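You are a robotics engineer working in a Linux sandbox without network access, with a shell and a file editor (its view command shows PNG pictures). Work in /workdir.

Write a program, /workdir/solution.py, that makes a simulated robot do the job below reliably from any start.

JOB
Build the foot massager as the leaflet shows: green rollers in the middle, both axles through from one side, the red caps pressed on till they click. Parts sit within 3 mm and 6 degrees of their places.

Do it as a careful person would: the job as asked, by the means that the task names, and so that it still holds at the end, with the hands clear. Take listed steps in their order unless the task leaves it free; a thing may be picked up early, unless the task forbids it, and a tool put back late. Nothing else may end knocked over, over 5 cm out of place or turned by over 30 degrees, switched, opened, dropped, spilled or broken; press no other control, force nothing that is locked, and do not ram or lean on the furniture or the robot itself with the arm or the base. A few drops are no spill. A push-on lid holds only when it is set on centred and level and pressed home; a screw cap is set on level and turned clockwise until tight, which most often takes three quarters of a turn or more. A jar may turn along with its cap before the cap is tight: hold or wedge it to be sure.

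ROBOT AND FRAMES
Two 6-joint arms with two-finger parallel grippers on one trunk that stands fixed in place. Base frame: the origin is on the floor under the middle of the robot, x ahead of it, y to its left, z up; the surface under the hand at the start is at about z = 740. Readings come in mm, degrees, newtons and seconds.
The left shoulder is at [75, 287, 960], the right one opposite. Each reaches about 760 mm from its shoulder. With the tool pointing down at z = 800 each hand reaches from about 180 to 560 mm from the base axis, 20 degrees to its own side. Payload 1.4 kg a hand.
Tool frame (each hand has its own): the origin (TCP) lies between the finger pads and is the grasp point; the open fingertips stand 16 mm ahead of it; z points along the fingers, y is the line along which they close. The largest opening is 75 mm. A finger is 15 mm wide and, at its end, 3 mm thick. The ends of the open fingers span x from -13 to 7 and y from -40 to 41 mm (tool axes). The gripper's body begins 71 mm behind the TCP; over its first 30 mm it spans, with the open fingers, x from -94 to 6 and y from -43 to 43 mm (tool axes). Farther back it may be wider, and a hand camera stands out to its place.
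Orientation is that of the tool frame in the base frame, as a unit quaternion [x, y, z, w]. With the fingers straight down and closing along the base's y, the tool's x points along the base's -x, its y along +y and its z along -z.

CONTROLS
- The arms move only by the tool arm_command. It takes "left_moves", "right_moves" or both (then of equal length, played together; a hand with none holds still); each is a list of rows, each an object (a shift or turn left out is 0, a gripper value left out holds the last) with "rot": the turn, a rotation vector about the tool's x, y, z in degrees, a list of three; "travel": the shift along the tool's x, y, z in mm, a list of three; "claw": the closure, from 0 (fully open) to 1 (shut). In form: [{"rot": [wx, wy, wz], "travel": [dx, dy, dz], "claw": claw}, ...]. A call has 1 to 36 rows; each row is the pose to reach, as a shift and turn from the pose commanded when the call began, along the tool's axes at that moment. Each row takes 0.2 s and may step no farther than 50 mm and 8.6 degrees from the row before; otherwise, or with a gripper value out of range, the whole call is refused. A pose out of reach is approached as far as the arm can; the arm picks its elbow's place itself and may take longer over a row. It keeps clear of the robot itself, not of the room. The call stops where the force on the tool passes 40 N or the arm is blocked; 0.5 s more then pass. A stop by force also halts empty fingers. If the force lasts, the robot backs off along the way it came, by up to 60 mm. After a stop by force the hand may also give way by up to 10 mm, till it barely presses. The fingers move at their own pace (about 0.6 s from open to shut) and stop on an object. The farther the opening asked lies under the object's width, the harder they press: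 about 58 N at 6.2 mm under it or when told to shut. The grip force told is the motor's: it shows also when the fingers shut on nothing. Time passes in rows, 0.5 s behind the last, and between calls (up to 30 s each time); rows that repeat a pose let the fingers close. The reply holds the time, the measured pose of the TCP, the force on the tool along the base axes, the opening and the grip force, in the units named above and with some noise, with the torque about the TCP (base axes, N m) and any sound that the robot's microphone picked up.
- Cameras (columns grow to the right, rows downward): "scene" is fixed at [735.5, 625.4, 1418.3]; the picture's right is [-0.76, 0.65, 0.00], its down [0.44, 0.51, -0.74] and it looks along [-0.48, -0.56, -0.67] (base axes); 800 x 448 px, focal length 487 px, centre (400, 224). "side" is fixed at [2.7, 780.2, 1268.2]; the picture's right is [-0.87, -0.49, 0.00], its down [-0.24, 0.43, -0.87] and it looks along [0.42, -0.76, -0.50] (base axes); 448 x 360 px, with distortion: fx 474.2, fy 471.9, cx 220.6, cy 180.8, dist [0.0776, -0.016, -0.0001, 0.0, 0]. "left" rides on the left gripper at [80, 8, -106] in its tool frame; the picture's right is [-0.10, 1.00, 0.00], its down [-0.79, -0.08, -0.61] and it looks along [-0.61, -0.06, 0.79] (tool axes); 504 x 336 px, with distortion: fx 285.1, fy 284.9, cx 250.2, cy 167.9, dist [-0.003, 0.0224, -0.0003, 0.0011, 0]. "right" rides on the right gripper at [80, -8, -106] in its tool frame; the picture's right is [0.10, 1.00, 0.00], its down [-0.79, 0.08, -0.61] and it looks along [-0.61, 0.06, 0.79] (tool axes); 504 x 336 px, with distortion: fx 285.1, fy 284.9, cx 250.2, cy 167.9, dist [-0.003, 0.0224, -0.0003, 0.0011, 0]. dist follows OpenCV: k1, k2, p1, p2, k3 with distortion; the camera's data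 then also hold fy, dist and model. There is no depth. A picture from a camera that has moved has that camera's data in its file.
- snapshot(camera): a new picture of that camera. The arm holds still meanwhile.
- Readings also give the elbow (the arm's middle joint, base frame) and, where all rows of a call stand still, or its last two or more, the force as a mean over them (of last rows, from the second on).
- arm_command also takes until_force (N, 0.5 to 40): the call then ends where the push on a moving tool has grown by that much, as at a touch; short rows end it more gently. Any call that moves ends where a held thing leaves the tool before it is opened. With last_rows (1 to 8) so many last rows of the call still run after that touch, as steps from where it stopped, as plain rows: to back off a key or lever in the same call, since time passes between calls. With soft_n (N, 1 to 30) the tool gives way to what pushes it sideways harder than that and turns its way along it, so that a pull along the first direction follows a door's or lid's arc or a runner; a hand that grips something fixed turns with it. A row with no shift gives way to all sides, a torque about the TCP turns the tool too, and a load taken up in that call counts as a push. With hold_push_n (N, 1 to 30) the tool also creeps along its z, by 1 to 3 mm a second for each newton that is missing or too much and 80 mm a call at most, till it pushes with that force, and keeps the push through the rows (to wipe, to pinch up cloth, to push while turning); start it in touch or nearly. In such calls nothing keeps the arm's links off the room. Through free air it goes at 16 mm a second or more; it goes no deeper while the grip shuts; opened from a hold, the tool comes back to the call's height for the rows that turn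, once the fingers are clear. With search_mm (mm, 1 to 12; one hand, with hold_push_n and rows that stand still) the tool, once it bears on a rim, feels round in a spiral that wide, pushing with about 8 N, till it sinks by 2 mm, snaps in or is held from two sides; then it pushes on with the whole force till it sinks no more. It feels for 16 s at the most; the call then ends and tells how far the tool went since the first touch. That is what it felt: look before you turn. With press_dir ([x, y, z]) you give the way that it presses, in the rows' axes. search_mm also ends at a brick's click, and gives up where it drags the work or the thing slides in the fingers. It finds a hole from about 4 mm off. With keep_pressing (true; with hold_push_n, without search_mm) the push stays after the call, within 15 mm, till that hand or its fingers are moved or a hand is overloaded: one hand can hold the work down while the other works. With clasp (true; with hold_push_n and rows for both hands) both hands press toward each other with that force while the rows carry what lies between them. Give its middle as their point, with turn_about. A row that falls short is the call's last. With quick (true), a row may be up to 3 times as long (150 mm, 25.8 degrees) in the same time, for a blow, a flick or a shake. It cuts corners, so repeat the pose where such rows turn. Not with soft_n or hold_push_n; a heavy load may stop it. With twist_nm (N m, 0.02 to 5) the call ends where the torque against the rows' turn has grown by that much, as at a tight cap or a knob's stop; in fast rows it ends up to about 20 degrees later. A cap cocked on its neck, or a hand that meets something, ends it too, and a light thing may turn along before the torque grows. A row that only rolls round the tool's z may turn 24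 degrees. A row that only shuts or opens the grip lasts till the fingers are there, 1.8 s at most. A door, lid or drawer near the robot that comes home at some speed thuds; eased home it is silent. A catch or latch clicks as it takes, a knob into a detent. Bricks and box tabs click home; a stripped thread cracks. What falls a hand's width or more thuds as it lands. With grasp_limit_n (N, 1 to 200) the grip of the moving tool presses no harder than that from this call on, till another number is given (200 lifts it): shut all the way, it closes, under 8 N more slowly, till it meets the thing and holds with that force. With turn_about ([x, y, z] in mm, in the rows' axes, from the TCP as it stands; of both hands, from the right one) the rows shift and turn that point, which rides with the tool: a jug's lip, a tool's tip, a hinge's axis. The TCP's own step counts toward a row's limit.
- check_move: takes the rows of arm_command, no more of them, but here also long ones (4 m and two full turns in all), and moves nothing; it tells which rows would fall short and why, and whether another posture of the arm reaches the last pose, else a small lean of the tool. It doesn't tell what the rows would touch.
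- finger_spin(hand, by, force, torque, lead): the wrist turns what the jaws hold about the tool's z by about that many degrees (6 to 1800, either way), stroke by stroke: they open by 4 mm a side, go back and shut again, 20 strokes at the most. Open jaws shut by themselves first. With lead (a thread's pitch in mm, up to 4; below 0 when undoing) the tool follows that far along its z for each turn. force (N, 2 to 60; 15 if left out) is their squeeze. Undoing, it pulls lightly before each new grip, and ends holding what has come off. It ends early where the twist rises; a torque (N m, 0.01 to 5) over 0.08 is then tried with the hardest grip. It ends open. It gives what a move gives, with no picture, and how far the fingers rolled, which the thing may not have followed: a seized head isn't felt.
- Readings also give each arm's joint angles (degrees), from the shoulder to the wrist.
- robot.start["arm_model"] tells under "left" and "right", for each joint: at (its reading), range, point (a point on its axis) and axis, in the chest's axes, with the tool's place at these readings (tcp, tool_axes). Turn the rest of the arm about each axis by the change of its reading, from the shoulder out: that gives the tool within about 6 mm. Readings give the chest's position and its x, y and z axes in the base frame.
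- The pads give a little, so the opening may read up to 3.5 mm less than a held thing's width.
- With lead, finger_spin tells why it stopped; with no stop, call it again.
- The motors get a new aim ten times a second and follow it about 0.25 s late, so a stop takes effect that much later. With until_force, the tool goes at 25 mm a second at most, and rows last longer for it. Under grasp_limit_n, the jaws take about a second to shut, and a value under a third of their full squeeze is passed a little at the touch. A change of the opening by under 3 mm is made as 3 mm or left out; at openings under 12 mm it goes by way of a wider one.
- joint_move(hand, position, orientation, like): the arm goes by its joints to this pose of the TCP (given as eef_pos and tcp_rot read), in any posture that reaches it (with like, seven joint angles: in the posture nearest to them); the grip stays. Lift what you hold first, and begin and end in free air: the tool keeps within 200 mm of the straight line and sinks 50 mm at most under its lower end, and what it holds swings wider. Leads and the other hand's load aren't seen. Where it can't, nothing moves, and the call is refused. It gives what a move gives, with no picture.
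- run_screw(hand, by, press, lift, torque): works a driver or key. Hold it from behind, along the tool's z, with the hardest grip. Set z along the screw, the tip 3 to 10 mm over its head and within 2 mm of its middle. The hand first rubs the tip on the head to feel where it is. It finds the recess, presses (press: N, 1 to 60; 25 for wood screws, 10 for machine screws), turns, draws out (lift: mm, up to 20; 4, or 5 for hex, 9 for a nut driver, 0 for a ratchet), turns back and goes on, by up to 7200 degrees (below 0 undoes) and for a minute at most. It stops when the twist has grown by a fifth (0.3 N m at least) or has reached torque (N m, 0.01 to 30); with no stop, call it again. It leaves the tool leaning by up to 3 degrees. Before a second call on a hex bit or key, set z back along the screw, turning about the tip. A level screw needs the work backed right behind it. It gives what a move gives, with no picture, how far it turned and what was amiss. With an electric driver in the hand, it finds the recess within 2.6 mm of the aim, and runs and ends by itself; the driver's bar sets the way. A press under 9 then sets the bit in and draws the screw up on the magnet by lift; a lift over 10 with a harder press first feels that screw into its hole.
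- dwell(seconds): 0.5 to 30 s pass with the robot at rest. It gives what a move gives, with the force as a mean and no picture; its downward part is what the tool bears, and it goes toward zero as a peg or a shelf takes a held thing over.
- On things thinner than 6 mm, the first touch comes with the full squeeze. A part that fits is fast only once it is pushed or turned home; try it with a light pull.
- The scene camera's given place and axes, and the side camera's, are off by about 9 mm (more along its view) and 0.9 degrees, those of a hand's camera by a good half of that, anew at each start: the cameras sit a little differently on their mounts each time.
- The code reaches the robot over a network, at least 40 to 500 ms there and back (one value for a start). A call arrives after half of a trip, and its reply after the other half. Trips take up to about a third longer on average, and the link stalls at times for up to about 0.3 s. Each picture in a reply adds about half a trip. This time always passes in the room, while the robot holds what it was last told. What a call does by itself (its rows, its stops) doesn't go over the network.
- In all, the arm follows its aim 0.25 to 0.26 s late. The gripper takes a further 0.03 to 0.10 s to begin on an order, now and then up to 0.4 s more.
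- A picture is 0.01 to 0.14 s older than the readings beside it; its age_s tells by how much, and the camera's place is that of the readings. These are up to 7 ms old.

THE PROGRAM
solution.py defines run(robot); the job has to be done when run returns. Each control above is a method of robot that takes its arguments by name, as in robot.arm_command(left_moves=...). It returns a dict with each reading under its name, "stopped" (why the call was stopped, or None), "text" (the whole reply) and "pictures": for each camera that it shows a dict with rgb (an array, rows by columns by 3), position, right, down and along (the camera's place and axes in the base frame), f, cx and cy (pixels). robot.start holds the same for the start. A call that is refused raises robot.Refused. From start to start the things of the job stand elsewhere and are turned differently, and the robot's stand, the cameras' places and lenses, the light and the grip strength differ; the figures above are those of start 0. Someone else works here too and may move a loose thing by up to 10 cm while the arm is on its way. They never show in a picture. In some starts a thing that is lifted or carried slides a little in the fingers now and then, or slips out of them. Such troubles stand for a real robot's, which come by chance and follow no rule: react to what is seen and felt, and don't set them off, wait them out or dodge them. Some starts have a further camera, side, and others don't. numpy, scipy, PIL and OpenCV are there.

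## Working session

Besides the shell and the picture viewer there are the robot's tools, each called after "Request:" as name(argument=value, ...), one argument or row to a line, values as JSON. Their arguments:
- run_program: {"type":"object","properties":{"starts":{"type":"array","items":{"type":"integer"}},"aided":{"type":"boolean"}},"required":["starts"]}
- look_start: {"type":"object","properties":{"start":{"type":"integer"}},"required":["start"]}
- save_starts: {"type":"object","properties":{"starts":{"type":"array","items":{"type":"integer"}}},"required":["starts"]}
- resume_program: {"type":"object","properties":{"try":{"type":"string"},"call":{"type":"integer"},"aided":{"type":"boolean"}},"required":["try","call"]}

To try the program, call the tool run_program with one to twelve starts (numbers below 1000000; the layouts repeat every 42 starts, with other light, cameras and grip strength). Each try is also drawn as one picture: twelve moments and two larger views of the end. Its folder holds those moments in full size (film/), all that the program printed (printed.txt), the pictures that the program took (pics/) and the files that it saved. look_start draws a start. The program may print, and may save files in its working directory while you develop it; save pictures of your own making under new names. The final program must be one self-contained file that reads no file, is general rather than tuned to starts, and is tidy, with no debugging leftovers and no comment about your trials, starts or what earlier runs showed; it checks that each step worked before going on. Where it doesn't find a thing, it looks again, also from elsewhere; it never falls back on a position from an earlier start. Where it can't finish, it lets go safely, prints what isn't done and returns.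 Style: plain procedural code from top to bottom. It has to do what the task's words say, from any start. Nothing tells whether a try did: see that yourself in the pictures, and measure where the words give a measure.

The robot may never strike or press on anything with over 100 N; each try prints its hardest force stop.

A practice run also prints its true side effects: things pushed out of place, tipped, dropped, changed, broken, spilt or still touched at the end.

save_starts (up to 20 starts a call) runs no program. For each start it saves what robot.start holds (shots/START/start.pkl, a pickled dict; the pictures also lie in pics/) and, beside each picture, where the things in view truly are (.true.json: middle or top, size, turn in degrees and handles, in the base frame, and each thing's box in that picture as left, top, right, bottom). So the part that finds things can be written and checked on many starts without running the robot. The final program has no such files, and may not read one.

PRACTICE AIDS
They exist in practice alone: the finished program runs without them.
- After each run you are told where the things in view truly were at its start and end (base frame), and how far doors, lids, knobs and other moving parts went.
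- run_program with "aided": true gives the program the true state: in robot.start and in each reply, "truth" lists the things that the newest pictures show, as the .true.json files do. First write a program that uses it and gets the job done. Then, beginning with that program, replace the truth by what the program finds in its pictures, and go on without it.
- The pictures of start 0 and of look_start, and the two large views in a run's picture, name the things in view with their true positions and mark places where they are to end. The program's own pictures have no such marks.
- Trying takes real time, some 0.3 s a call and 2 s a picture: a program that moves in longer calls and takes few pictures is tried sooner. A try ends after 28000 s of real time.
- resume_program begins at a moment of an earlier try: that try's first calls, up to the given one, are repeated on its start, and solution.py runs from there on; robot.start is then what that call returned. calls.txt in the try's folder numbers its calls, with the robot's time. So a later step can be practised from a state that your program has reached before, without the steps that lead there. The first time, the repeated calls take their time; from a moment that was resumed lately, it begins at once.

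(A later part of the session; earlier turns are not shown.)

```bash
cd /workdir && wc -l src/*.py && cat src/a_geom.py src/b_shapes.py
```

```text
  219 src/a_geom.py
   80 src/b_shapes.py
  234 src/c_vision.py
   70 src/d_calibration.py
  272 src/e_motion.py
  162 src/f_survey.py
  128 src/g_parts.py
  249 src/h_frame.py
  267 src/i_handling.py
  343 src/j_steps.py
  125 src/k_main.py
 2149 total
"""Assemble the foot massager with two soft arms, guided by the hand cameras.

Lengths are in mm and angles in degrees. Poses are 4x4 matrices in the base frame, and
every part has its axis along its own x.
"""
import contextlib
import itertools
import re

import cv2
import numpy as np
from numpy.linalg import inv, norm
from scipy import ndimage
from scipy.spatial import ConvexHull, cKDTree
from scipy.spatial.transform import Rotation

HANDS = ("left", "right")
SIDE = {"left": 1, "right": -1}
OTHER = {"left": "right", "right": "left"}
JOINTS = [0, 1, 3, 4, 5, 6]
RAD = np.pi / 180

arms = {}       # per hand: model, readings, commanded pose and calibration
world = {}      # the robot and what is known of the table and the things on it


class Mishap(Exception):
    """A step went wrong."""


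# ---------------------------------------------------------------- poses

def pose(rotation=np.eye(3), position=(0, 0, 0)):
    m = np.eye(4)
    m[:3, :3] = rotation
    m[:3, 3] = position
    return m


def shift(x=0.0, y=0.0, z=0.0):
    return pose(position=(x, y, z))


def turn(x=0.0, y=0.0, z=0.0):
    return pose(cv2.Rodrigues(np.array([x, y, z], float) * RAD)[0])


def to_pose(step):
    """Pose from a shift and a rotation vector."""
    return pose(turn(*step[3:])[:3, :3], step[:3])


def to_step(m):
    return np.r_[m[:3, 3], Rotation.from_matrix(m[:3, :3]).as_rotvec(degrees=True)]


def apply(m, points):
    return np.asarray(points, float) @ m[:3, :3].T + m[:3, 3]


def flat(x, y, z, yaw):
    return shift(x, y, z) @ turn(z=yaw)


def yaw_of(m):
    return np.arctan2(m[1, 0], m[0, 0]) / RAD


def wrap(angle, period=360):
    return (angle + period / 2) % period - period / 2


def between(a, b, share):
    step = to_step(inv(a) @ b)
    return a @ to_pose(step * share)


def gap_between(a, b):
    """Distance and angle from one pose to another."""
    step = to_step(inv(a) @ b)
    return norm(step[:3]), norm(step[3:])


def level(m):
    """The pose turned about its own x until its y is horizontal and its z points up."""
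    across = np.cross((0, 0, 1), m[:3, 0])
    if norm(across) < 0.1:
        return m
    across /= norm(across)
    return pose(np.column_stack([m[:3, 0], across, np.cross(m[:3, 0], across)]), m[:3, 3])


def downward(heading=0.0, pitch=0.0, lean=0.0):
    """Fingers down, camera looking along heading; pitch tips the fingers that way."""
    return turn(z=heading) @ turn(x=lean) @ turn(y=-pitch) @ turn(y=180)


# ---------------------------------------------------------------- kinematics

BACKLASH = 0.16     # of the first joint, either way


def cross_matrix(v):
    return np.array([[0, -v[2], v[1]], [v[2], 0, -v[0]], [-v[1], v[0], 0]])


def set_up_arm(hand, start):
    model = start["arm_model"][hand]
    chest = np.array(start["chest position"], float)
    axes = np.array(model["axis"], float)[JOINTS]
    axes /= norm(axes, axis=1, keepdims=True)
    points = np.array(model["point"], float)[JOINTS] + chest
    twists = np.zeros((6, 4, 4))
    for twist, axis, point in zip(twists, axes, points):
        twist[:3, :3] = cross_matrix(axis)
        twist[:3, 3] = np.cross(point, axis)
    home = pose(Rotation.from_matrix(np.array(model["tool_axes"]).T).as_matrix(),
                np.array(model["tcp"]) + chest)
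    arms[hand] = dict(axes=axes, points=points, twists=twists, squares=twists @ twists, home=home,
                      at=np.array(model["at"], float)[JOINTS],
                      limits=np.array(model["range"], float)[JOINTS],
                      mount=inv(home) @ given_camera(start["pictures"][hand]), command=home,
                      zero=np.zeros(6), mount_error=np.zeros(6), base_error=np.zeros(6), base=np.eye(4),
                      droop=np.zeros(6), play=np.zeros(6), claw=0.0, held=None, parked=False)
    arms[hand].update(q=arms[hand]["at"].copy(), aim=arms[hand]["at"].copy())


def given_camera(picture):
    axes = np.array([picture["right"], picture["down"], picture["along"]], float).T
    return pose(Rotation.from_matrix(axes).as_matrix(), picture["position"])


def chain(hand, q, base=np.eye(4)):
    """Tool pose at the joint angles q, with each joint's axis and a point on it."""
    arm = arms[hand]
    angle = ((q - arm["at"]) * RAD)[:, None, None]
    links = np.eye(4) + np.sin(angle) * arm["twists"] + (1 - np.cos(angle)) * arm["squares"]
    links[0] = base @ links[0]
    for i in range(1, 6):
        links[i] = links[i - 1] @ links[i]
    axes = np.einsum("nij,nj->ni", links[:, :3, :3], arm["axes"])
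    points = np.einsum("nij,nj->ni", links[:, :3, :3], arm["points"]) + links[:, :3, 3]
    return links[5] @ arm["home"], axes, points


def forward(hand, q):
    return chain(hand, q)[0]


def jacobian(axes, points, at):
    """Shift of the point `at` and turn, per degree of each joint."""
    return np.vstack([np.cross(axes, at - points).T * RAD, axes.T])


def inverse(hand, goal, seed):
    """Joint angles near seed that give the pose, or None."""
    q = np.array(seed, float)
    for _ in range(25):
        now, axes, points = chain(hand, q)
        error = np.r_[goal[:3, 3] - now[:3, 3],
                      cv2.Rodrigues(goal[:3, :3] @ now[:3, :3].T)[0].ravel() / RAD]
        if abs(error).max() < 0.01:
            return q
        step = np.linalg.lstsq(jacobian(axes, points, now[:3, 3]), error, rcond=1e-5)[0]
        q += step / max(1, abs(step).max() / 25)
    return None


def joints_for(hand, goal, seed=None):
    """Joint readings at which the tool truly has this pose, or None if out of reach.

    A pose that is planned afresh, without a seed, has to leave room for corrections.
    """
    arm = arms[hand]
    goal = inv(arm["base"]) @ goal
    room, elbow = (2.5, 40) if seed is None else (0.5, 20)
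    if seed is None:
        way = goal[:3, 3] - arm["points"][0]
        swing = np.arctan2(way[1], way[0]) / RAD
        heading = np.arctan2(-goal[0, 1], goal[1, 1]) / RAD
        seed = np.array([swing * arm["axes"][0, 2], 35, 90, 55, 90,
                         wrap(heading - swing) * np.sign(arm["axes"][5, 2])])
    q = inverse(hand, goal, seed + arm["zero"])
    if q is None or joint_room(hand, q - arm["zero"], elbow) < room:
        return None
    return q - arm["zero"]


def joint_room(hand, q, elbow=40):
    """Degrees to the nearest joint stop, or to this angle of a nearly stretched elbow."""
    limits = arms[hand]["limits"]
    return min((q - limits[:, 0]).min(), (limits[:, 1] - q).min(), q[2] - elbow)


def tool(hand, q=None):
    """Where the tool truly is."""
    arm = arms[hand]
    return arm["base"] @ forward(hand, (arm["q"] if q is None else q) + arm["zero"])


def mount(hand):
    return arms[hand]["mount"] @ to_pose(arms[hand]["mount_error"])


def note(reply):
    """Keep the readings of a reply."""
    for hand in HANDS:
        arm = arms[hand]
        q = np.array(reply[hand + "_joint angles"], float)[JOINTS]
        now, axes, points = chain(hand, q)
        q += np.linalg.pinv(jacobian(axes, points, now[:3, 3])[:3]) @ (reply[hand + "_eef_pos"] - now[:3, 3])
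        arm["play"][0] = np.clip(arm["q"][0] - q[0], -BACKLASH, BACKLASH)
        arm["q"] = q + arm["play"]
        arm["gap"] = reply[hand + "_finger_gap"]
    for heard in re.findall("heard:.*", reply.get("text", "")):
        world["sounds"] += re.findall("snap|click|pop", heard)
    return reply


# ---------------------------------------------------------------- shapes

DARK, TABLE, GREY, WOOD, BROWN, RED, GREEN = range(7)

TABLE_Z = 740.0
CHEEK_IN, CHEEK_OUT, CHEEK_TOP = 62.0, 76.0, 54.0    # the frame, from its middle on the table
ROW, BORE = 33.0, 35.0                               # where the axles lie, sideways and upward
ROLLER_RADIUS, ROLLER_LENGTH = 22.0, 39.0
KNOB = 11.0                                          # radius of a cap and of an axle's head
CAP_LENGTH = 21.0
HEAD_LENGTH, SHAFT_LENGTH = 20.0, 168.0              # an axle's origin is under its head


def solid(points):
    """A convex body as its corners and its face planes."""
    hull = ConvexHull(np.array(points, float))
    return hull.points[hull.vertices], np.unique(hull.equations.round(4), axis=0)


def box(xs, ys, zs):
    return solid(list(itertools.product(xs, ys, zs)))


def lathe(*profile):
    """A convex body turned about x from pairs of x and radius."""
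    angles = np.arange(0, 360, 15) * RAD
    return solid([(x, r * np.cos(a), r * np.sin(a)) for x, r in profile for a in angles])


def cheek(side):
    profile = ((68.6, 3.0), (68.6, 39.8), (65.1, 47.9), (55.7, 52.7))
    ball = [1.3 * np.array(way) / norm(way) for way in itertools.product((-1, 0, 1), repeat=3) if any(way)]
    return solid([np.array([side * x, s * y, z]) + way for x in (CHEEK_IN + 1.3, CHEEK_OUT - 1.3)
                  for y, z in profile for s in (1, -1) for way in ball])


def make_shape(solids, inside, outside, rough):
    """Convex bodies with the colours within and around them and the scatter of their edges in pixels."""
    return dict(solids=solids, inside=inside, outside=outside, rough=rough)


FLOOR = box((-CHEEK_IN, CHEEK_IN), (-68.2, 68.2), (3.8, 7.4))
SLATS = solid([(x, s * y, z) for x in (-CHEEK_IN, CHEEK_IN) for s in (1, -1) for y, z in ((52, 21.4), (55, 17))])
FRAME = make_shape([cheek(1), cheek(-1), FLOOR, SLATS], [WOOD], [TABLE], 0.4)
CHEEKS = dict(FRAME, solids=FRAME["solids"][:2])

FINGER_WAIST = [(5.4, 7.5, -11.5), (5.4, 1.2, -11.5), (-42.2, 1.7, -24.5)]
FINGER = [solid(FINGER_WAIST + [(-7.0, -0.2, 14.2), (4.2, 0.3, 16.5), (5.2, 2.7, 16.0)]),
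          solid(FINGER_WAIST + [(5.7, 22.2, -47.3), (7, 24, -67), (5.5, 2.5, -67), (-80, 4, -67)])]
PALM = make_shape([box((-94, 7), (-62, 62), (-130, -63))], [], [], 0)

SHAPES = {
    "brown": make_shape([lathe((-19.4, 19), (-16, 20.6), (16, 20.6), (19.4, 19))],
                        [BROWN], [TABLE, GREY, WOOD, RED, GREEN], 1.2),
    "green": make_shape([lathe((-19.4, 19.8), (-15, 20.5), (15, 20.5), (19.4, 19.8))],
                        [GREEN], [TABLE, GREY, WOOD, BROWN, RED], 1.0),
    "cap": make_shape([lathe((-10.2, 8.2), (-7.7, 10.7), (10.2, 10.7))], [RED], [TABLE, GREY, WOOD, BROWN, GREEN], 0.5),
    "axle": make_shape([lathe((-HEAD_LENGTH, 8.2), (-17.5, 10.7), (0, 10.7)),
                        lathe((0, 3.4), (SHAFT_LENGTH - 7, 3.4), (SHAFT_LENGTH, 1.3))],
                       [GREY, DARK], [TABLE, WOOD, BROWN, RED, GREEN], 0.9)}


def fingers(gap):
    """Both fingers at an opening, in the tool's frame."""
    solids = [solid((corners + [0, gap / 2, 0]) * [1, s, 1]) for corners, _ in FINGER for s in (1, -1)]
    return make_shape(solids, [GREY, DARK], [TABLE, WOOD, BROWN, RED, GREEN], 0.4)


def hand_points(gap):
    """Points on the fingers, the palm and the camera, in the tool's frame."""
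    points = []
    for z in (16, 12, 6, 0, -7, -14, -22, -32, -44, -56):
        slant = np.interp(z, [-67, -24.5, 14.2, 16], [-80, -42, -7, -3])
        thick = np.interp(z, [-67, -47, -11.5, 16], [24, 22, 7.5, 3])
        points += [(x, s * (gap / 2 + y), z) for x in np.linspace(slant, 5.5, 5) for y in (0, thick) for s in (1, -1)]
    points += itertools.product((-94, -44, 7), (-62, 0, 62), (-63, -130))
    points += itertools.product((65, 108), (-32, 32), (-135, -90))
    return np.array(points, float)
```

```bash
cd /workdir && cat src/c_vision.py src/e_motion.py
```

```text
# ---------------------------------------------------------------- pictures

def prepare(hand, given):
    """Balance a picture on the blue of the table and sort its pixels by colour."""
    arm = arms[hand]
    rgb = np.asarray(given["rgb"], np.float32)
    smooth = cv2.GaussianBlur(rgb, (0, 0), 0.9) + 2
    red, blue = np.log(smooth[..., 0] / smooth[..., 1]), np.log(smooth[..., 2] / smooth[..., 1])
    lit = smooth[..., 1] > 45
    if "cast" in arm:
        table = lit & (np.hypot(red - arm["cast"][0], blue - arm["cast"][1]) < 0.08)
    else:
        table = lit & (blue - red > np.percentile((blue - red)[lit], 96) - 0.1)
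    if "cast" not in arm or table.mean() > 0.15:
        found = np.array([np.median(red[table]), np.median(blue[table]), np.median(smooth[..., 1][table])])
        arm["cast"] = 0.7 * arm.get("cast", found) + 0.3 * found
    red_cast, blue_cast = arm["cast"][0] + 0.19, arm["cast"][1] - 0.18
    red, blue = red - red_cast, blue - blue_cast
    label = np.full(red.shape, GREY, np.uint8)
    label[(blue - red > 0.2) & (blue > 0.05)] = TABLE
    label[(red - blue > 0.3) & (red > 0.05)] = WOOD
    label[(red > 0.12 - 0.52 * blue) & (red > 0.24) & (blue < -0.05)] = BROWN
    label[red > 0.58 - 0.25 * blue] = RED
    label[(red < -0.16) & (blue < -0.22)] = GREEN
    label[smooth.max(axis=2) < 18] = DARK
    q = inverse(hand, given_camera(given) @ inv(arm["mount"]), arm["q"])
    return aim(dict(hand=hand, label=label, q=arm["q"] if q is None else q + arm["play"],
                    fingers=fingers(arm["gap"]),
                    rgb=rgb * np.exp([-red_cast, 0, -blue_cast]).astype(np.float32),
                    light=smooth[..., 1] / np.float32(arm["cast"][2]),
                    focus=np.array([given["f"], given.get("fy", given["f"])]),
                    centre=np.array([given["cx"], given["cy"]]), dist=np.array(given.get("dist", np.zeros(5)))))


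def aim(view):
    """Work out from the present calibration where a picture was taken."""
    view["tool"] = tool(view["hand"], view["q"])
    view["camera"] = view["tool"] @ mount(view["hand"])
    view["eye"] = inv(view["camera"])
    return view


def mask_gripper(view):
    """Mark the hand's own fingers, whose glossy faces mirror the table."""
    own = area(view, view["tool"], view["fingers"]) | area(view, view["tool"], PALM)
    view["label"][(cv2.erode(own, np.ones((3, 3), np.uint8)) > 0) & (view["label"] == TABLE)] = GREY
    view["gripper"] = cv2.dilate(own, np.ones((9, 9), np.uint8)) > 0
    return view


def snap(hand):
    return mask_gripper(prepare(hand, world["robot"].snapshot(camera=hand)["pictures"][hand]))


def pixels(view, points):
    points = apply(view["eye"], points)
    depth = np.maximum(points[..., 2], 5.0)
    x, y = points[..., 0] / depth, points[..., 1] / depth
    k1, k2, p1, p2, k3 = view["dist"]
    r = np.minimum(x * x + y * y, 1.5)
    scale = 1 + r * (k1 + r * (k2 + r * k3))
    return np.stack([x * scale + 2 * p1 * x * y + p2 * (r + 2 * x * x),
                     y * scale + p1 * (r + 2 * y * y) + 2 * p2 * x * y], -1) * view["focus"] + view["centre"]


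def lookup(image, uv, outside=0):
    """Values of an image at the nearest pixels."""
    column, row = np.round(uv[..., 0]).astype(int), np.round(uv[..., 1]).astype(int)
    inside = (column >= 0) & (column < image.shape[1]) & (row >= 0) & (row < image.shape[0])
    return np.where(inside, image[row * inside, column * inside], outside)


def area(view, place, shape):
    """The pixels that a shape covers."""
    covered = np.zeros(view["label"].shape, np.uint8)
    for corners, _ in shape["solids"]:
        uv = np.round(np.clip(pixels(view, apply(place, corners)), -9999, 9999)).astype(np.int32)
        cv2.fillConvexPoly(covered, cv2.convexHull(uv), 1)
    return covered


def hidden(view, points, blockers):
    """Which points lie behind one of the posed shapes."""
    behind = np.zeros(len(points), bool)
    for place, shape in blockers:
        origin = apply(inv(place), view["camera"][:3, 3])
        rays = apply(inv(place), points) - origin
        for _, planes in shape["solids"]:
            rate = rays @ planes[:, :3].T + 1e-9
            crossing = (1.2 - planes[:, :3] @ origin - planes[:, 3]) / rate
            behind |= np.where(rate < 0, crossing, 0).max(1) < np.where(rate > 0, crossing, 1).min(1)
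    return behind


# ---------------------------------------------------------------- fitting outlines

NUDGES = np.array([to_pose(0.01 * row) for row in np.vstack([np.zeros(6), np.eye(6)])])
VIEW_ERROR = np.diag(np.square([0.7, 0.7, 0.7, 0.15, 0.15, 0.15]))


def outline(view, place, shape, blockers=()):
    """The visible points of a shape's outline, in its own frame, with their normals in the picture."""
    hulls = []
    for corners, _ in shape["solids"]:
        uv = pixels(view, apply(place, corners))
        order = cv2.convexHull(uv.astype(np.float32), returnPoints=False)[:, 0]
        edge = np.roll(uv[order], -1, 0) - uv[order]
        length = np.maximum(norm(edge, axis=1), 1e-6)
        hulls.append((corners[order], uv[order], length, edge[:, ::-1] * [1, -1] / length[:, None]))
    points, normals = [], []
    for i, (corners, _, length, normal) in enumerate(hulls):
        ends = np.cumsum(length)
        along = np.arange(0, ends[-1], max(3.0, ends[-1] / 400))
        k = np.searchsorted(ends, along)
        share = ((ends[k] - along) / length[k])[:, None]
        point = corners[k] * share + np.roll(corners, -1, 0)[k] * (1 - share)
        beyond = pixels(view, apply(place, point)) + 2 * normal[k]
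        keep = np.ones(len(k), bool)
        for j, (_, uv, _, out) in enumerate(hulls):
            if j != i:
                keep &= (beyond @ out.T - (uv * out).sum(1)).max(1) > 1
        points.append(point[keep])
        normals.append(normal[k][keep])
    points, normals = np.concatenate(points), np.concatenate(normals)
    placed = apply(place, points)
    keep = ~hidden(view, placed, blockers) & (lookup(view["light"], pixels(view, placed)) > 0)
    return points[keep], normals[keep]


def find_edges(view, uv, normals, shape, reach):
    """Along each normal, the offset of the nearest change from an inside to an outside colour."""
    steps = np.arange(-reach - 4, reach + 4.1, 0.5)
    lines = (uv[:, None] + steps[:, None] * normals[:, None]).astype(np.float32)
    label = lookup(view["label"], lines, 255)
    count = len(steps) - 16
    within, without = np.isin(label, shape["inside"]), np.isin(label, shape["outside"])
    votes = np.minimum(sum(within[:, i:i + count].astype(int) for i in range(1, 6)),
                       sum(without[:, i:i + count].astype(int) for i in range(11, 16)))
    sharp = sum(within[:, i:i + count].astype(int) + without[:, 16 - i:16 - i + count] for i in range(1, 8))
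    score = np.where(votes >= 4, sharp - 4 * abs(steps[8:-8]) / reach, -9)
    best = score.argmax(1)
    rows = np.arange(len(uv))
    colour = cv2.remap(view["rgb"], lines[..., 0], lines[..., 1], cv2.INTER_LINEAR)
    window = colour[rows[:, None], best[:, None] + np.arange(2, 15)]
    window = window - 0.85 * window.mean(2, keepdims=True)
    first, last = window[:, :2].mean(1, keepdims=True), window[:, -2:].mean(1, keepdims=True)
    share = ((window - last) * (first - last)).sum(2) / (((first - last) ** 2).sum(2) + 1e-6)
    offset = steps[best + 3] - 0.25 + 0.5 * np.clip(share[:, 1:-1], -0.2, 1.2).sum(1)
    return np.where(score[rows, best] > -9, offset, np.nan)


def clearance(points, bodies):
    """Roughly the least distance from these points to the posed shapes."""
    least = 50.0
    for place, shape in bodies:
        local = apply(inv(place), points)
        for corners, planes in shape["solids"]:
            near = local[((local > corners.min(0) - least) & (local < corners.max(0) + least)).all(1)]
            least = (near @ planes[:, :3].T + planes[:, 3]).max(1).min(initial=max(least, 0))
            if least <= 0:
                return 0.0
    return least


def gripper_of(view):
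    return [(view["tool"], view["fingers"]), (view["tool"], PALM)]


def fit(view, place, shape, spread, reaches, blockers=None):
    """Move a shape until its outline lies on the picture's edges.

    spread says how far it may move along and about its own axes, reaches how many pixels away
    edges are sought in each round. Gives the pose, the number of outline points that lie on an
    edge, their share beside those that the colours contradict and the pose's information matrix.
    """
    blockers = gripper_of(view) if blockers is None else blockers
    prior, stiff = place, np.diag(1 / np.square(spread))
    for reach in reaches:
        points, normals = outline(view, place, shape, blockers)
        uv = pixels(view, apply(place, points))
        offset = find_edges(view, uv, normals, shape, reach) if len(points) else np.array([])
        seen = ~np.isnan(offset)
        wrong = (np.isin(lookup(view["label"], uv - 3 * normals), shape["outside"])
                 | np.isin(lookup(view["label"], uv + 4 * normals), shape["inside"]))
        if seen.sum() < 6:
            return dict(place=prior, agree=0, share=0.0, information=np.zeros((6, 6)))
        points, normals = points[seen], normals[seen]
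        target = (uv[seen] * normals).sum(1) + offset[seen]
        scale = max(shape["rough"], reach / 5)
        for _ in range(4):
            nudged = place @ NUDGES
            now = (pixels(view, points @ nudged[:, :3, :3].transpose(0, 2, 1) + nudged[:, None, :3, 3]) * normals).sum(2)
            slope, error = (now[1:] - now[0]) / 0.01, target - now[0]
            weight = 1 / (1 + (error / scale) ** 2) / (2.5 * scale) ** 2
            information = (slope * weight) @ slope.T
            pull = slope @ (error * weight) - stiff @ to_step(inv(prior) @ place)
            place = place @ to_pose(np.linalg.solve(information + stiff, pull))
    near = abs(error) < 2 * scale
    wrong[seen] = ~near
    return dict(place=place, agree=near.sum(), share=near.sum() / (near.sum() + wrong.sum()), information=information)


def fuse(place, spread, fits):
    """Join fits that began at the same pose, allowing for an error in each camera's place."""
    stiff = np.diag(1 / np.square(spread))
    total, pull = stiff.copy(), np.zeros(6)
    for found in fits:
        soften = inv(np.eye(6) + found["information"] @ VIEW_ERROR)
        total += soften @ found["information"]
        pull += soften @ (found["information"] + stiff) @ to_step(inv(place) @ found["place"])
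    return place @ to_pose(np.linalg.solve(total, pull))


def slide(view, place, shape, reach):
    """Shift a shape, at its height, to where it covers its own colour best. Also gives a score."""
    body = area(view, place, shape)
    if body.sum() < 20:
        return place, -np.inf
    rim = cv2.dilate(body, np.ones((11, 11), np.uint8)) - body
    x, y, width, height = cv2.boundingRect(body + rim)
    own = (np.isin(view["label"], shape["inside"]) & ~view["gripper"]).astype(np.float32)
    foreign = (np.isin(view["label"], shape["outside"]) & ~view["gripper"]).astype(np.float32)
    score = 0
    for image, stencil in ((0.5 * own - foreign, body), (0.5 * (foreign - own), rim)):
        image = np.pad(image, reach)[y:y + height + 2 * reach, x:x + width + 2 * reach]
        score = score + cv2.matchTemplate(image, stencil[y:y + height, x:x + width].astype(np.float32), cv2.TM_CCORR)
    row, column = np.unravel_index(score.argmax(), score.shape)
    ray = apply(view["eye"], place[:3, 3])
    ray[:2] += (np.array([column, row]) - reach) / view["focus"] * ray[2]
    ray = view["camera"][:3, :3] @ ray
    origin = view["camera"][:3, 3]
    return pose(place[:3, :3], origin + ray * (place[2, 3] - origin[2]) / ray[2]), score.max() / body.sum()


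# ---------------------------------------------------------------- moving

FRICTION = np.array([0.43, 0.7, 0.5, 0.35, 0.38, 0.38])     # degrees by which a joint trails its command
STIFFNESS = np.array([1.3, 1.25, 1.25, 0.3, 0.3, 0.3])      # N m for each further degree
CLEAR_HEIGHT = TABLE_Z + 72                                 # above everything but the leaflet
ARM_MARGIN = 25
SLAB_FRONT, SLAB_TOP = 172, 875                             # of the slab that carries the arms


def command(aims, hold=0):
    """Play commanded joint angles, given per hand in lists of one length. False if cut short."""
    tracks = {hand: [arms[hand]["command"]] for hand in aims}
    for angles in zip(*aims.values()):
        legs = {hand: (tracks[hand][-1], forward(hand, q)) for hand, q in zip(aims, angles)}
        count = int(max(max(np.divide(gap_between(*leg), (45, 7))) for leg in legs.values())) + 1
        for hand, leg in legs.items():
            tracks[hand] += [between(*leg, (i + 1) / count) for i in range(count)]
    tracks = {hand: track[1:] + track[-1:] * hold for hand, track in tracks.items()}
    while any(tracks.values()):
        steps = {hand: [to_step(inv(arms[hand]["command"]) @ goal) for goal in track[:36]]
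                 for hand, track in tracks.items()}
        count = min(len(list(itertools.takewhile(lambda step: norm(step[3:]) < 120, each))) for each in steps.values())
        moves = {hand + "_moves": [dict(travel=step[:3].tolist(), rot=step[3:].tolist(), claw=arms[hand]["claw"])
                                   for step in each[:count]] for hand, each in steps.items()}
        reply = note(world["robot"].arm_command(**moves))
        halted = reply["stopped"] or "out of reach" in reply["text"]
        if halted: say("HALT", reply["stopped"], [l for l in reply["text"].split("\n") if "reach" in l])  #D
        for hand in aims:
            arm = arms[hand]
            arm["aim"] = arm["q"] + arm["droop"] if halted else aims[hand][-1]
            arm["command"] = forward(hand, arm["aim"]) if halted else tracks[hand][count - 1]
            tracks[hand] = tracks[hand][count:]
        if halted:
            return False
    return True


def led(hand, path):
    """Commands for a path of joint angles, each joint led by its friction."""
    arm = arms[hand]
    aims, way, passed = [], np.zeros(6), arm["q"].copy()
    for q in path:
        moving = abs(q - passed) > 0.08
        way[moving] = np.sign(q - passed)[moving]
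        passed[moving] = q[moving]
        aims.append(q + arm["droop"] + FRICTION * way)
    return aims, way


def follow(hand, path, touching=False):
    """Go along a path of joint angles, and learn from a free move how far each joint droops."""
    arm = arms[hand]
    aims, way = led(hand, path)
    before = arm["q"]
    done = command({hand: aims}, hold=1)
    if done and not touching:
        short = path[-1] - arm["q"]
        arm["droop"] += 0.3 * np.clip(short, -1.5, 1.5) * (abs(arm["q"] - before) > 1)
    trace(hand, path, aims, way, before, touching)  #D
    return done


def eased(count):
    share = np.arange(1, count + 1) / count
    return share * share * (3 - 2 * share)


def line(hand, q, goal, pace):
    """Joint angles along a straight line from q to a pose, about pace mm apart."""
    start = tool(hand, q)
    path = []
    for share in eased(int(max(np.divide(gap_between(start, goal), (pace, 4.5)))) + 2):
        q = joints_for(hand, between(start, goal, share), q)
        if q is None:
            raise Mishap("a place is out of reach")
        path.append(q)
    return path


def move(hand, goal, pace=10, touching=False):
    return follow(hand, line(hand, arms[hand]["q"], goal, pace), touching)


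def focus(points=((0, 0, 0),), loose=(0, 0, 0)):
    """Weights that turn a step of the tool into errors in mm: of these points, but little along `loose`."""
    slack = (np.eye(3) - 0.75 * np.outer(loose, loose)) / np.sqrt(len(points))
    rows = [slack @ np.hstack([np.eye(3), -cross_matrix(point) * RAD]) for point in points]
    return np.vstack(rows + [0.4 * np.eye(6)[3:]])


def miss(hand, goal, weights=focus()):
    return norm(weights @ to_step(inv(tool(hand)) @ goal))


def nudged(hand, goal, weights=focus()):
    """The command for a pose close by.

    A joint that goes on keeps the lead that it has needed so far. The elbow moves in jerks, so the
    other joints make small corrections without it.
    """
    arm = arms[hand]
    step = line(hand, arm["q"], goal, 50)[-1] - arm["q"]
    if abs(step[2]) < 0.5:
        now, axes, points = chain(hand, arm["q"] + arm["zero"])
        effect = weights @ np.kron(np.eye(2), now[:3, :3].T) @ jacobian(axes, points, now[:3, 3])
        step = np.insert(np.linalg.lstsq(np.delete(effect, 2, 1), effect @ step, rcond=None)[0], 2, 0)
    way = np.sign(step) * (abs(step) > 0.04)
    lead = arm["aim"] - arm["droop"] - arm["q"]
    lead = np.where(way == 0, np.clip(lead, -0.3 * FRICTION, 0.3 * FRICTION),
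                    way * np.clip(way * lead, 0.7 * FRICTION, 1.3 * FRICTION + 0.1))
    return arm["q"] + step + arm["droop"] + lead


def nudge(hand, goal, weights=focus()):
    before = arms[hand]["q"]  #D
    done = command({hand: [nudged(hand, goal, weights)]}, hold=1)
    trace(hand, [joints_for(hand, goal, before)], [arms[hand]["aim"]], np.zeros(6), before, None)  #D
    return done


def settle(hand, goal, tolerance=1.0, weights=focus(), tries=8):
    """Correct what friction has left of a move, and tell whether the hand has come near enough."""
    errors = [miss(hand, goal, weights)]  #D
    for _ in range(tries):
        if miss(hand, goal, weights) < tolerance or not nudge(hand, goal, weights):
            break
        errors += [miss(hand, goal, weights)]  #D
    say("   settle", hand, np.array(errors))  #D
    return miss(hand, goal, weights) < tolerance


def creep(hand, goal, step=8, lag=4, weights=focus()):
    """Go straight to a pose in short, corrected steps. False if something holds the hand up by lag mm."""
    start = tool(hand)
    count = int(gap_between(start, goal)[0] / step) + 1
    for i in range(count):
        place = between(start, goal, (i + 1) / count)
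        if not nudge(hand, place, weights) or not settle(hand, place, lag, weights, 2):
            say("creep held up", i, count, tool(hand)[:3, 3] - place[:3, 3])  #D
            return False
    return True


def set_gap(hand, gap):
    arm = arms[hand]
    arm["claw"] = float(1 - gap / 75)
    note(world["robot"].arm_command(**{hand + "_moves": [dict(claw=arm["claw"])]}))


def swept(hand, gap=75):
    """Points on the hand and on what it holds, in the tool's frame."""
    held = arms[hand]["held"]
    if held is None:
        return hand_points(gap)
    return np.vstack([hand_points(gap)] + [apply(held["grip"], corners[::3]) for corners, _ in held["shape"]["solids"]])


def in_the_open(points):
    """Whether these points keep off the robot's slab and the leaflet."""
    return not ((points[:, 0] < SLAB_FRONT) & (points[:, 2] < SLAB_TOP)).any() and clear_of_leaflet(points)


def aloft(points, height=CLEAR_HEIGHT):
    return points[:, 2].min() >= height and in_the_open(points)


def apart(hand, q, other=None):
    """The distance between the arms with this one at the joint angles q."""
    clouds = []
    for each, angles in ((hand, q), (OTHER[hand], arms[OTHER[hand]]["q"] if other is None else other)):
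        now, _, joints = chain(each, angles + arms[each]["zero"], arms[each]["base"])
        bones = np.linspace(joints[2:5], [joints[3], joints[4], apply(now, (0, 0, -100))], 6).reshape(-1, 3)
        points = apply(now, swept(each))
        clouds.append(np.vstack([np.insert(bones, 3, 35, axis=1), np.insert(points, 3, 0, axis=1)]))
    first, second = clouds[0][:, None], clouds[1]
    return (norm(first[..., :3] - second[:, :3], axis=2) - first[..., 3] - second[:, 3]).min()


def raised(hand, place):
    """The pose above this one at which the hand is clear of the things on the table."""
    return shift(z=max(0.0, CLEAR_HEIGHT + 6 - apply(place, swept(hand))[:, 2].min())) @ place


def way_up(hand):
    """Joint angles that lift the hand clear, and toward its shoulder if it cannot go straight up."""
    up = raised(hand, tool(hand))
    inward = turn(z=bearing(hand, up[:3, 3]))[:3, 0]
    for back in (0, 15, 40):
        with contextlib.suppress(Mishap):
            return line(hand, arms[hand]["q"], shift(*-back * inward) @ up, 12)
    raise Mishap("the " + hand + " hand cannot rise")


def swing(hand, start, end):
    """Joint angles from start to end, the shoulder drawn back on the way as far as needed, or None."""
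    points = swept(hand)
    shares = eased(int(max(abs(end - start).max() / 5, gap_between(tool(hand, start), tool(hand, end))[0] / 30)) + 2)
    floor = min(CLEAR_HEIGHT, *(apply(tool(hand, q), points)[:, 2].min() for q in (start, end))) - 6
    margin = min(ARM_MARGIN, apart(hand, start) - 5)
    for back in range(0, 41, 5):
        path = [start + (end - start) * share - np.eye(6)[1] * back * np.sin(np.pi * share) for share in shares]
        if all(aloft(apply(tool(hand, q), points), floor) and apart(hand, q) > margin for q in path[1:-1]):
            return path
    return None


def route(hand, goal):
    """Joint angles that lead up, across and down to a pose, or None."""
    path, over = [arms[hand]["q"]], raised(hand, goal)
    if gap_between(raised(hand, tool(hand)), tool(hand))[0] > 8:
        path += way_up(hand)
    end = joints_for(hand, over)
    across = swing(hand, path[-1], end) if end is not None and apart(hand, end) > ARM_MARGIN else None
    if across is None:
        return None
    return path[1:] + across + (line(hand, end, goal, 12) if over[2, 3] > goal[2, 3] else [])


def travel(hand, goal):
    path = route(hand, goal)
    if path is None:
        raise Mishap("there is no free way for the " + hand + " hand")
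    arms[hand]["parked"] = False
    if not follow(hand, path):
        raise Mishap("the " + hand + " hand was stopped on its way")


def park(hand):
    """Take a hand out of the other's way, turned as what it holds allows."""
    if arms[hand]["parked"]:
        return
    for x, y, z, heading in ((270, 330, 920, 0), (320, 400, 940, 90), (300, 380, 980, 45), (270, 330, 1000, 0)):
        place = shift(x, SIDE[hand] * y, z) @ downward(SIDE[hand] * heading)
        if in_the_open(apply(place, swept(hand))) and route(hand, place):
            break
    travel(hand, place)
    arms[hand]["parked"] = True


def bearing(hand, point):
    """The direction from a hand's shoulder to a point."""
    way = np.asarray(point)[:2] - arms[hand]["points"][0, :2]
    return np.arctan2(way[1], way[0]) / RAD


DETOURS = sorted(itertools.product((0, 20, -20, 45, -45), (0, 12, -12, 24, -24, 36), (0, 15, -15, 30, -30),
                                   (1, 0.85, 1.17)),
                 key=lambda d: np.square([d[0] / 15, d[1] / 12, d[2] / 12, (1 - d[3]) * 10]).sum())


def look(hand, target, heading, tilt, distance, off_axis=25, spare=()):
    """A picture of a point, seen at tilt from above toward heading or as nearly so as the arm can.

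    The point is seen off_axis degrees from the fingers' direction; under 35 they cannot hide it.
    spare lists joint angles of the other arm for which room is to be left. A step that is tried
    again looks from a little elsewhere.
    """
    heading += (0, 12, -12, 24, -24)[world["failures"] % 5]
    ray = np.array([-np.sin(off_axis * RAD), 0, np.cos(off_axis * RAD)])
    points = swept(hand)
    for swerve, tip, lean, scale in DETOURS:
        place = (shift(*target) @ downward(heading + swerve, tilt + tip - off_axis, lean)
                 @ shift(*-(mount(hand)[:3, 3] + ray * distance * scale)))
        in_front = (place @ mount(hand))[0, 3] > SLAB_FRONT - 25
        path = route(hand, place) if in_front and aloft(apply(place, points)) else None
        if path and all(apart(hand, path[-1], q) > ARM_MARGIN for q in spare):
            say("   look", hand, swerve, tip, lean, scale)  #D
            travel(hand, place)
            return snap(hand)
    return None
```

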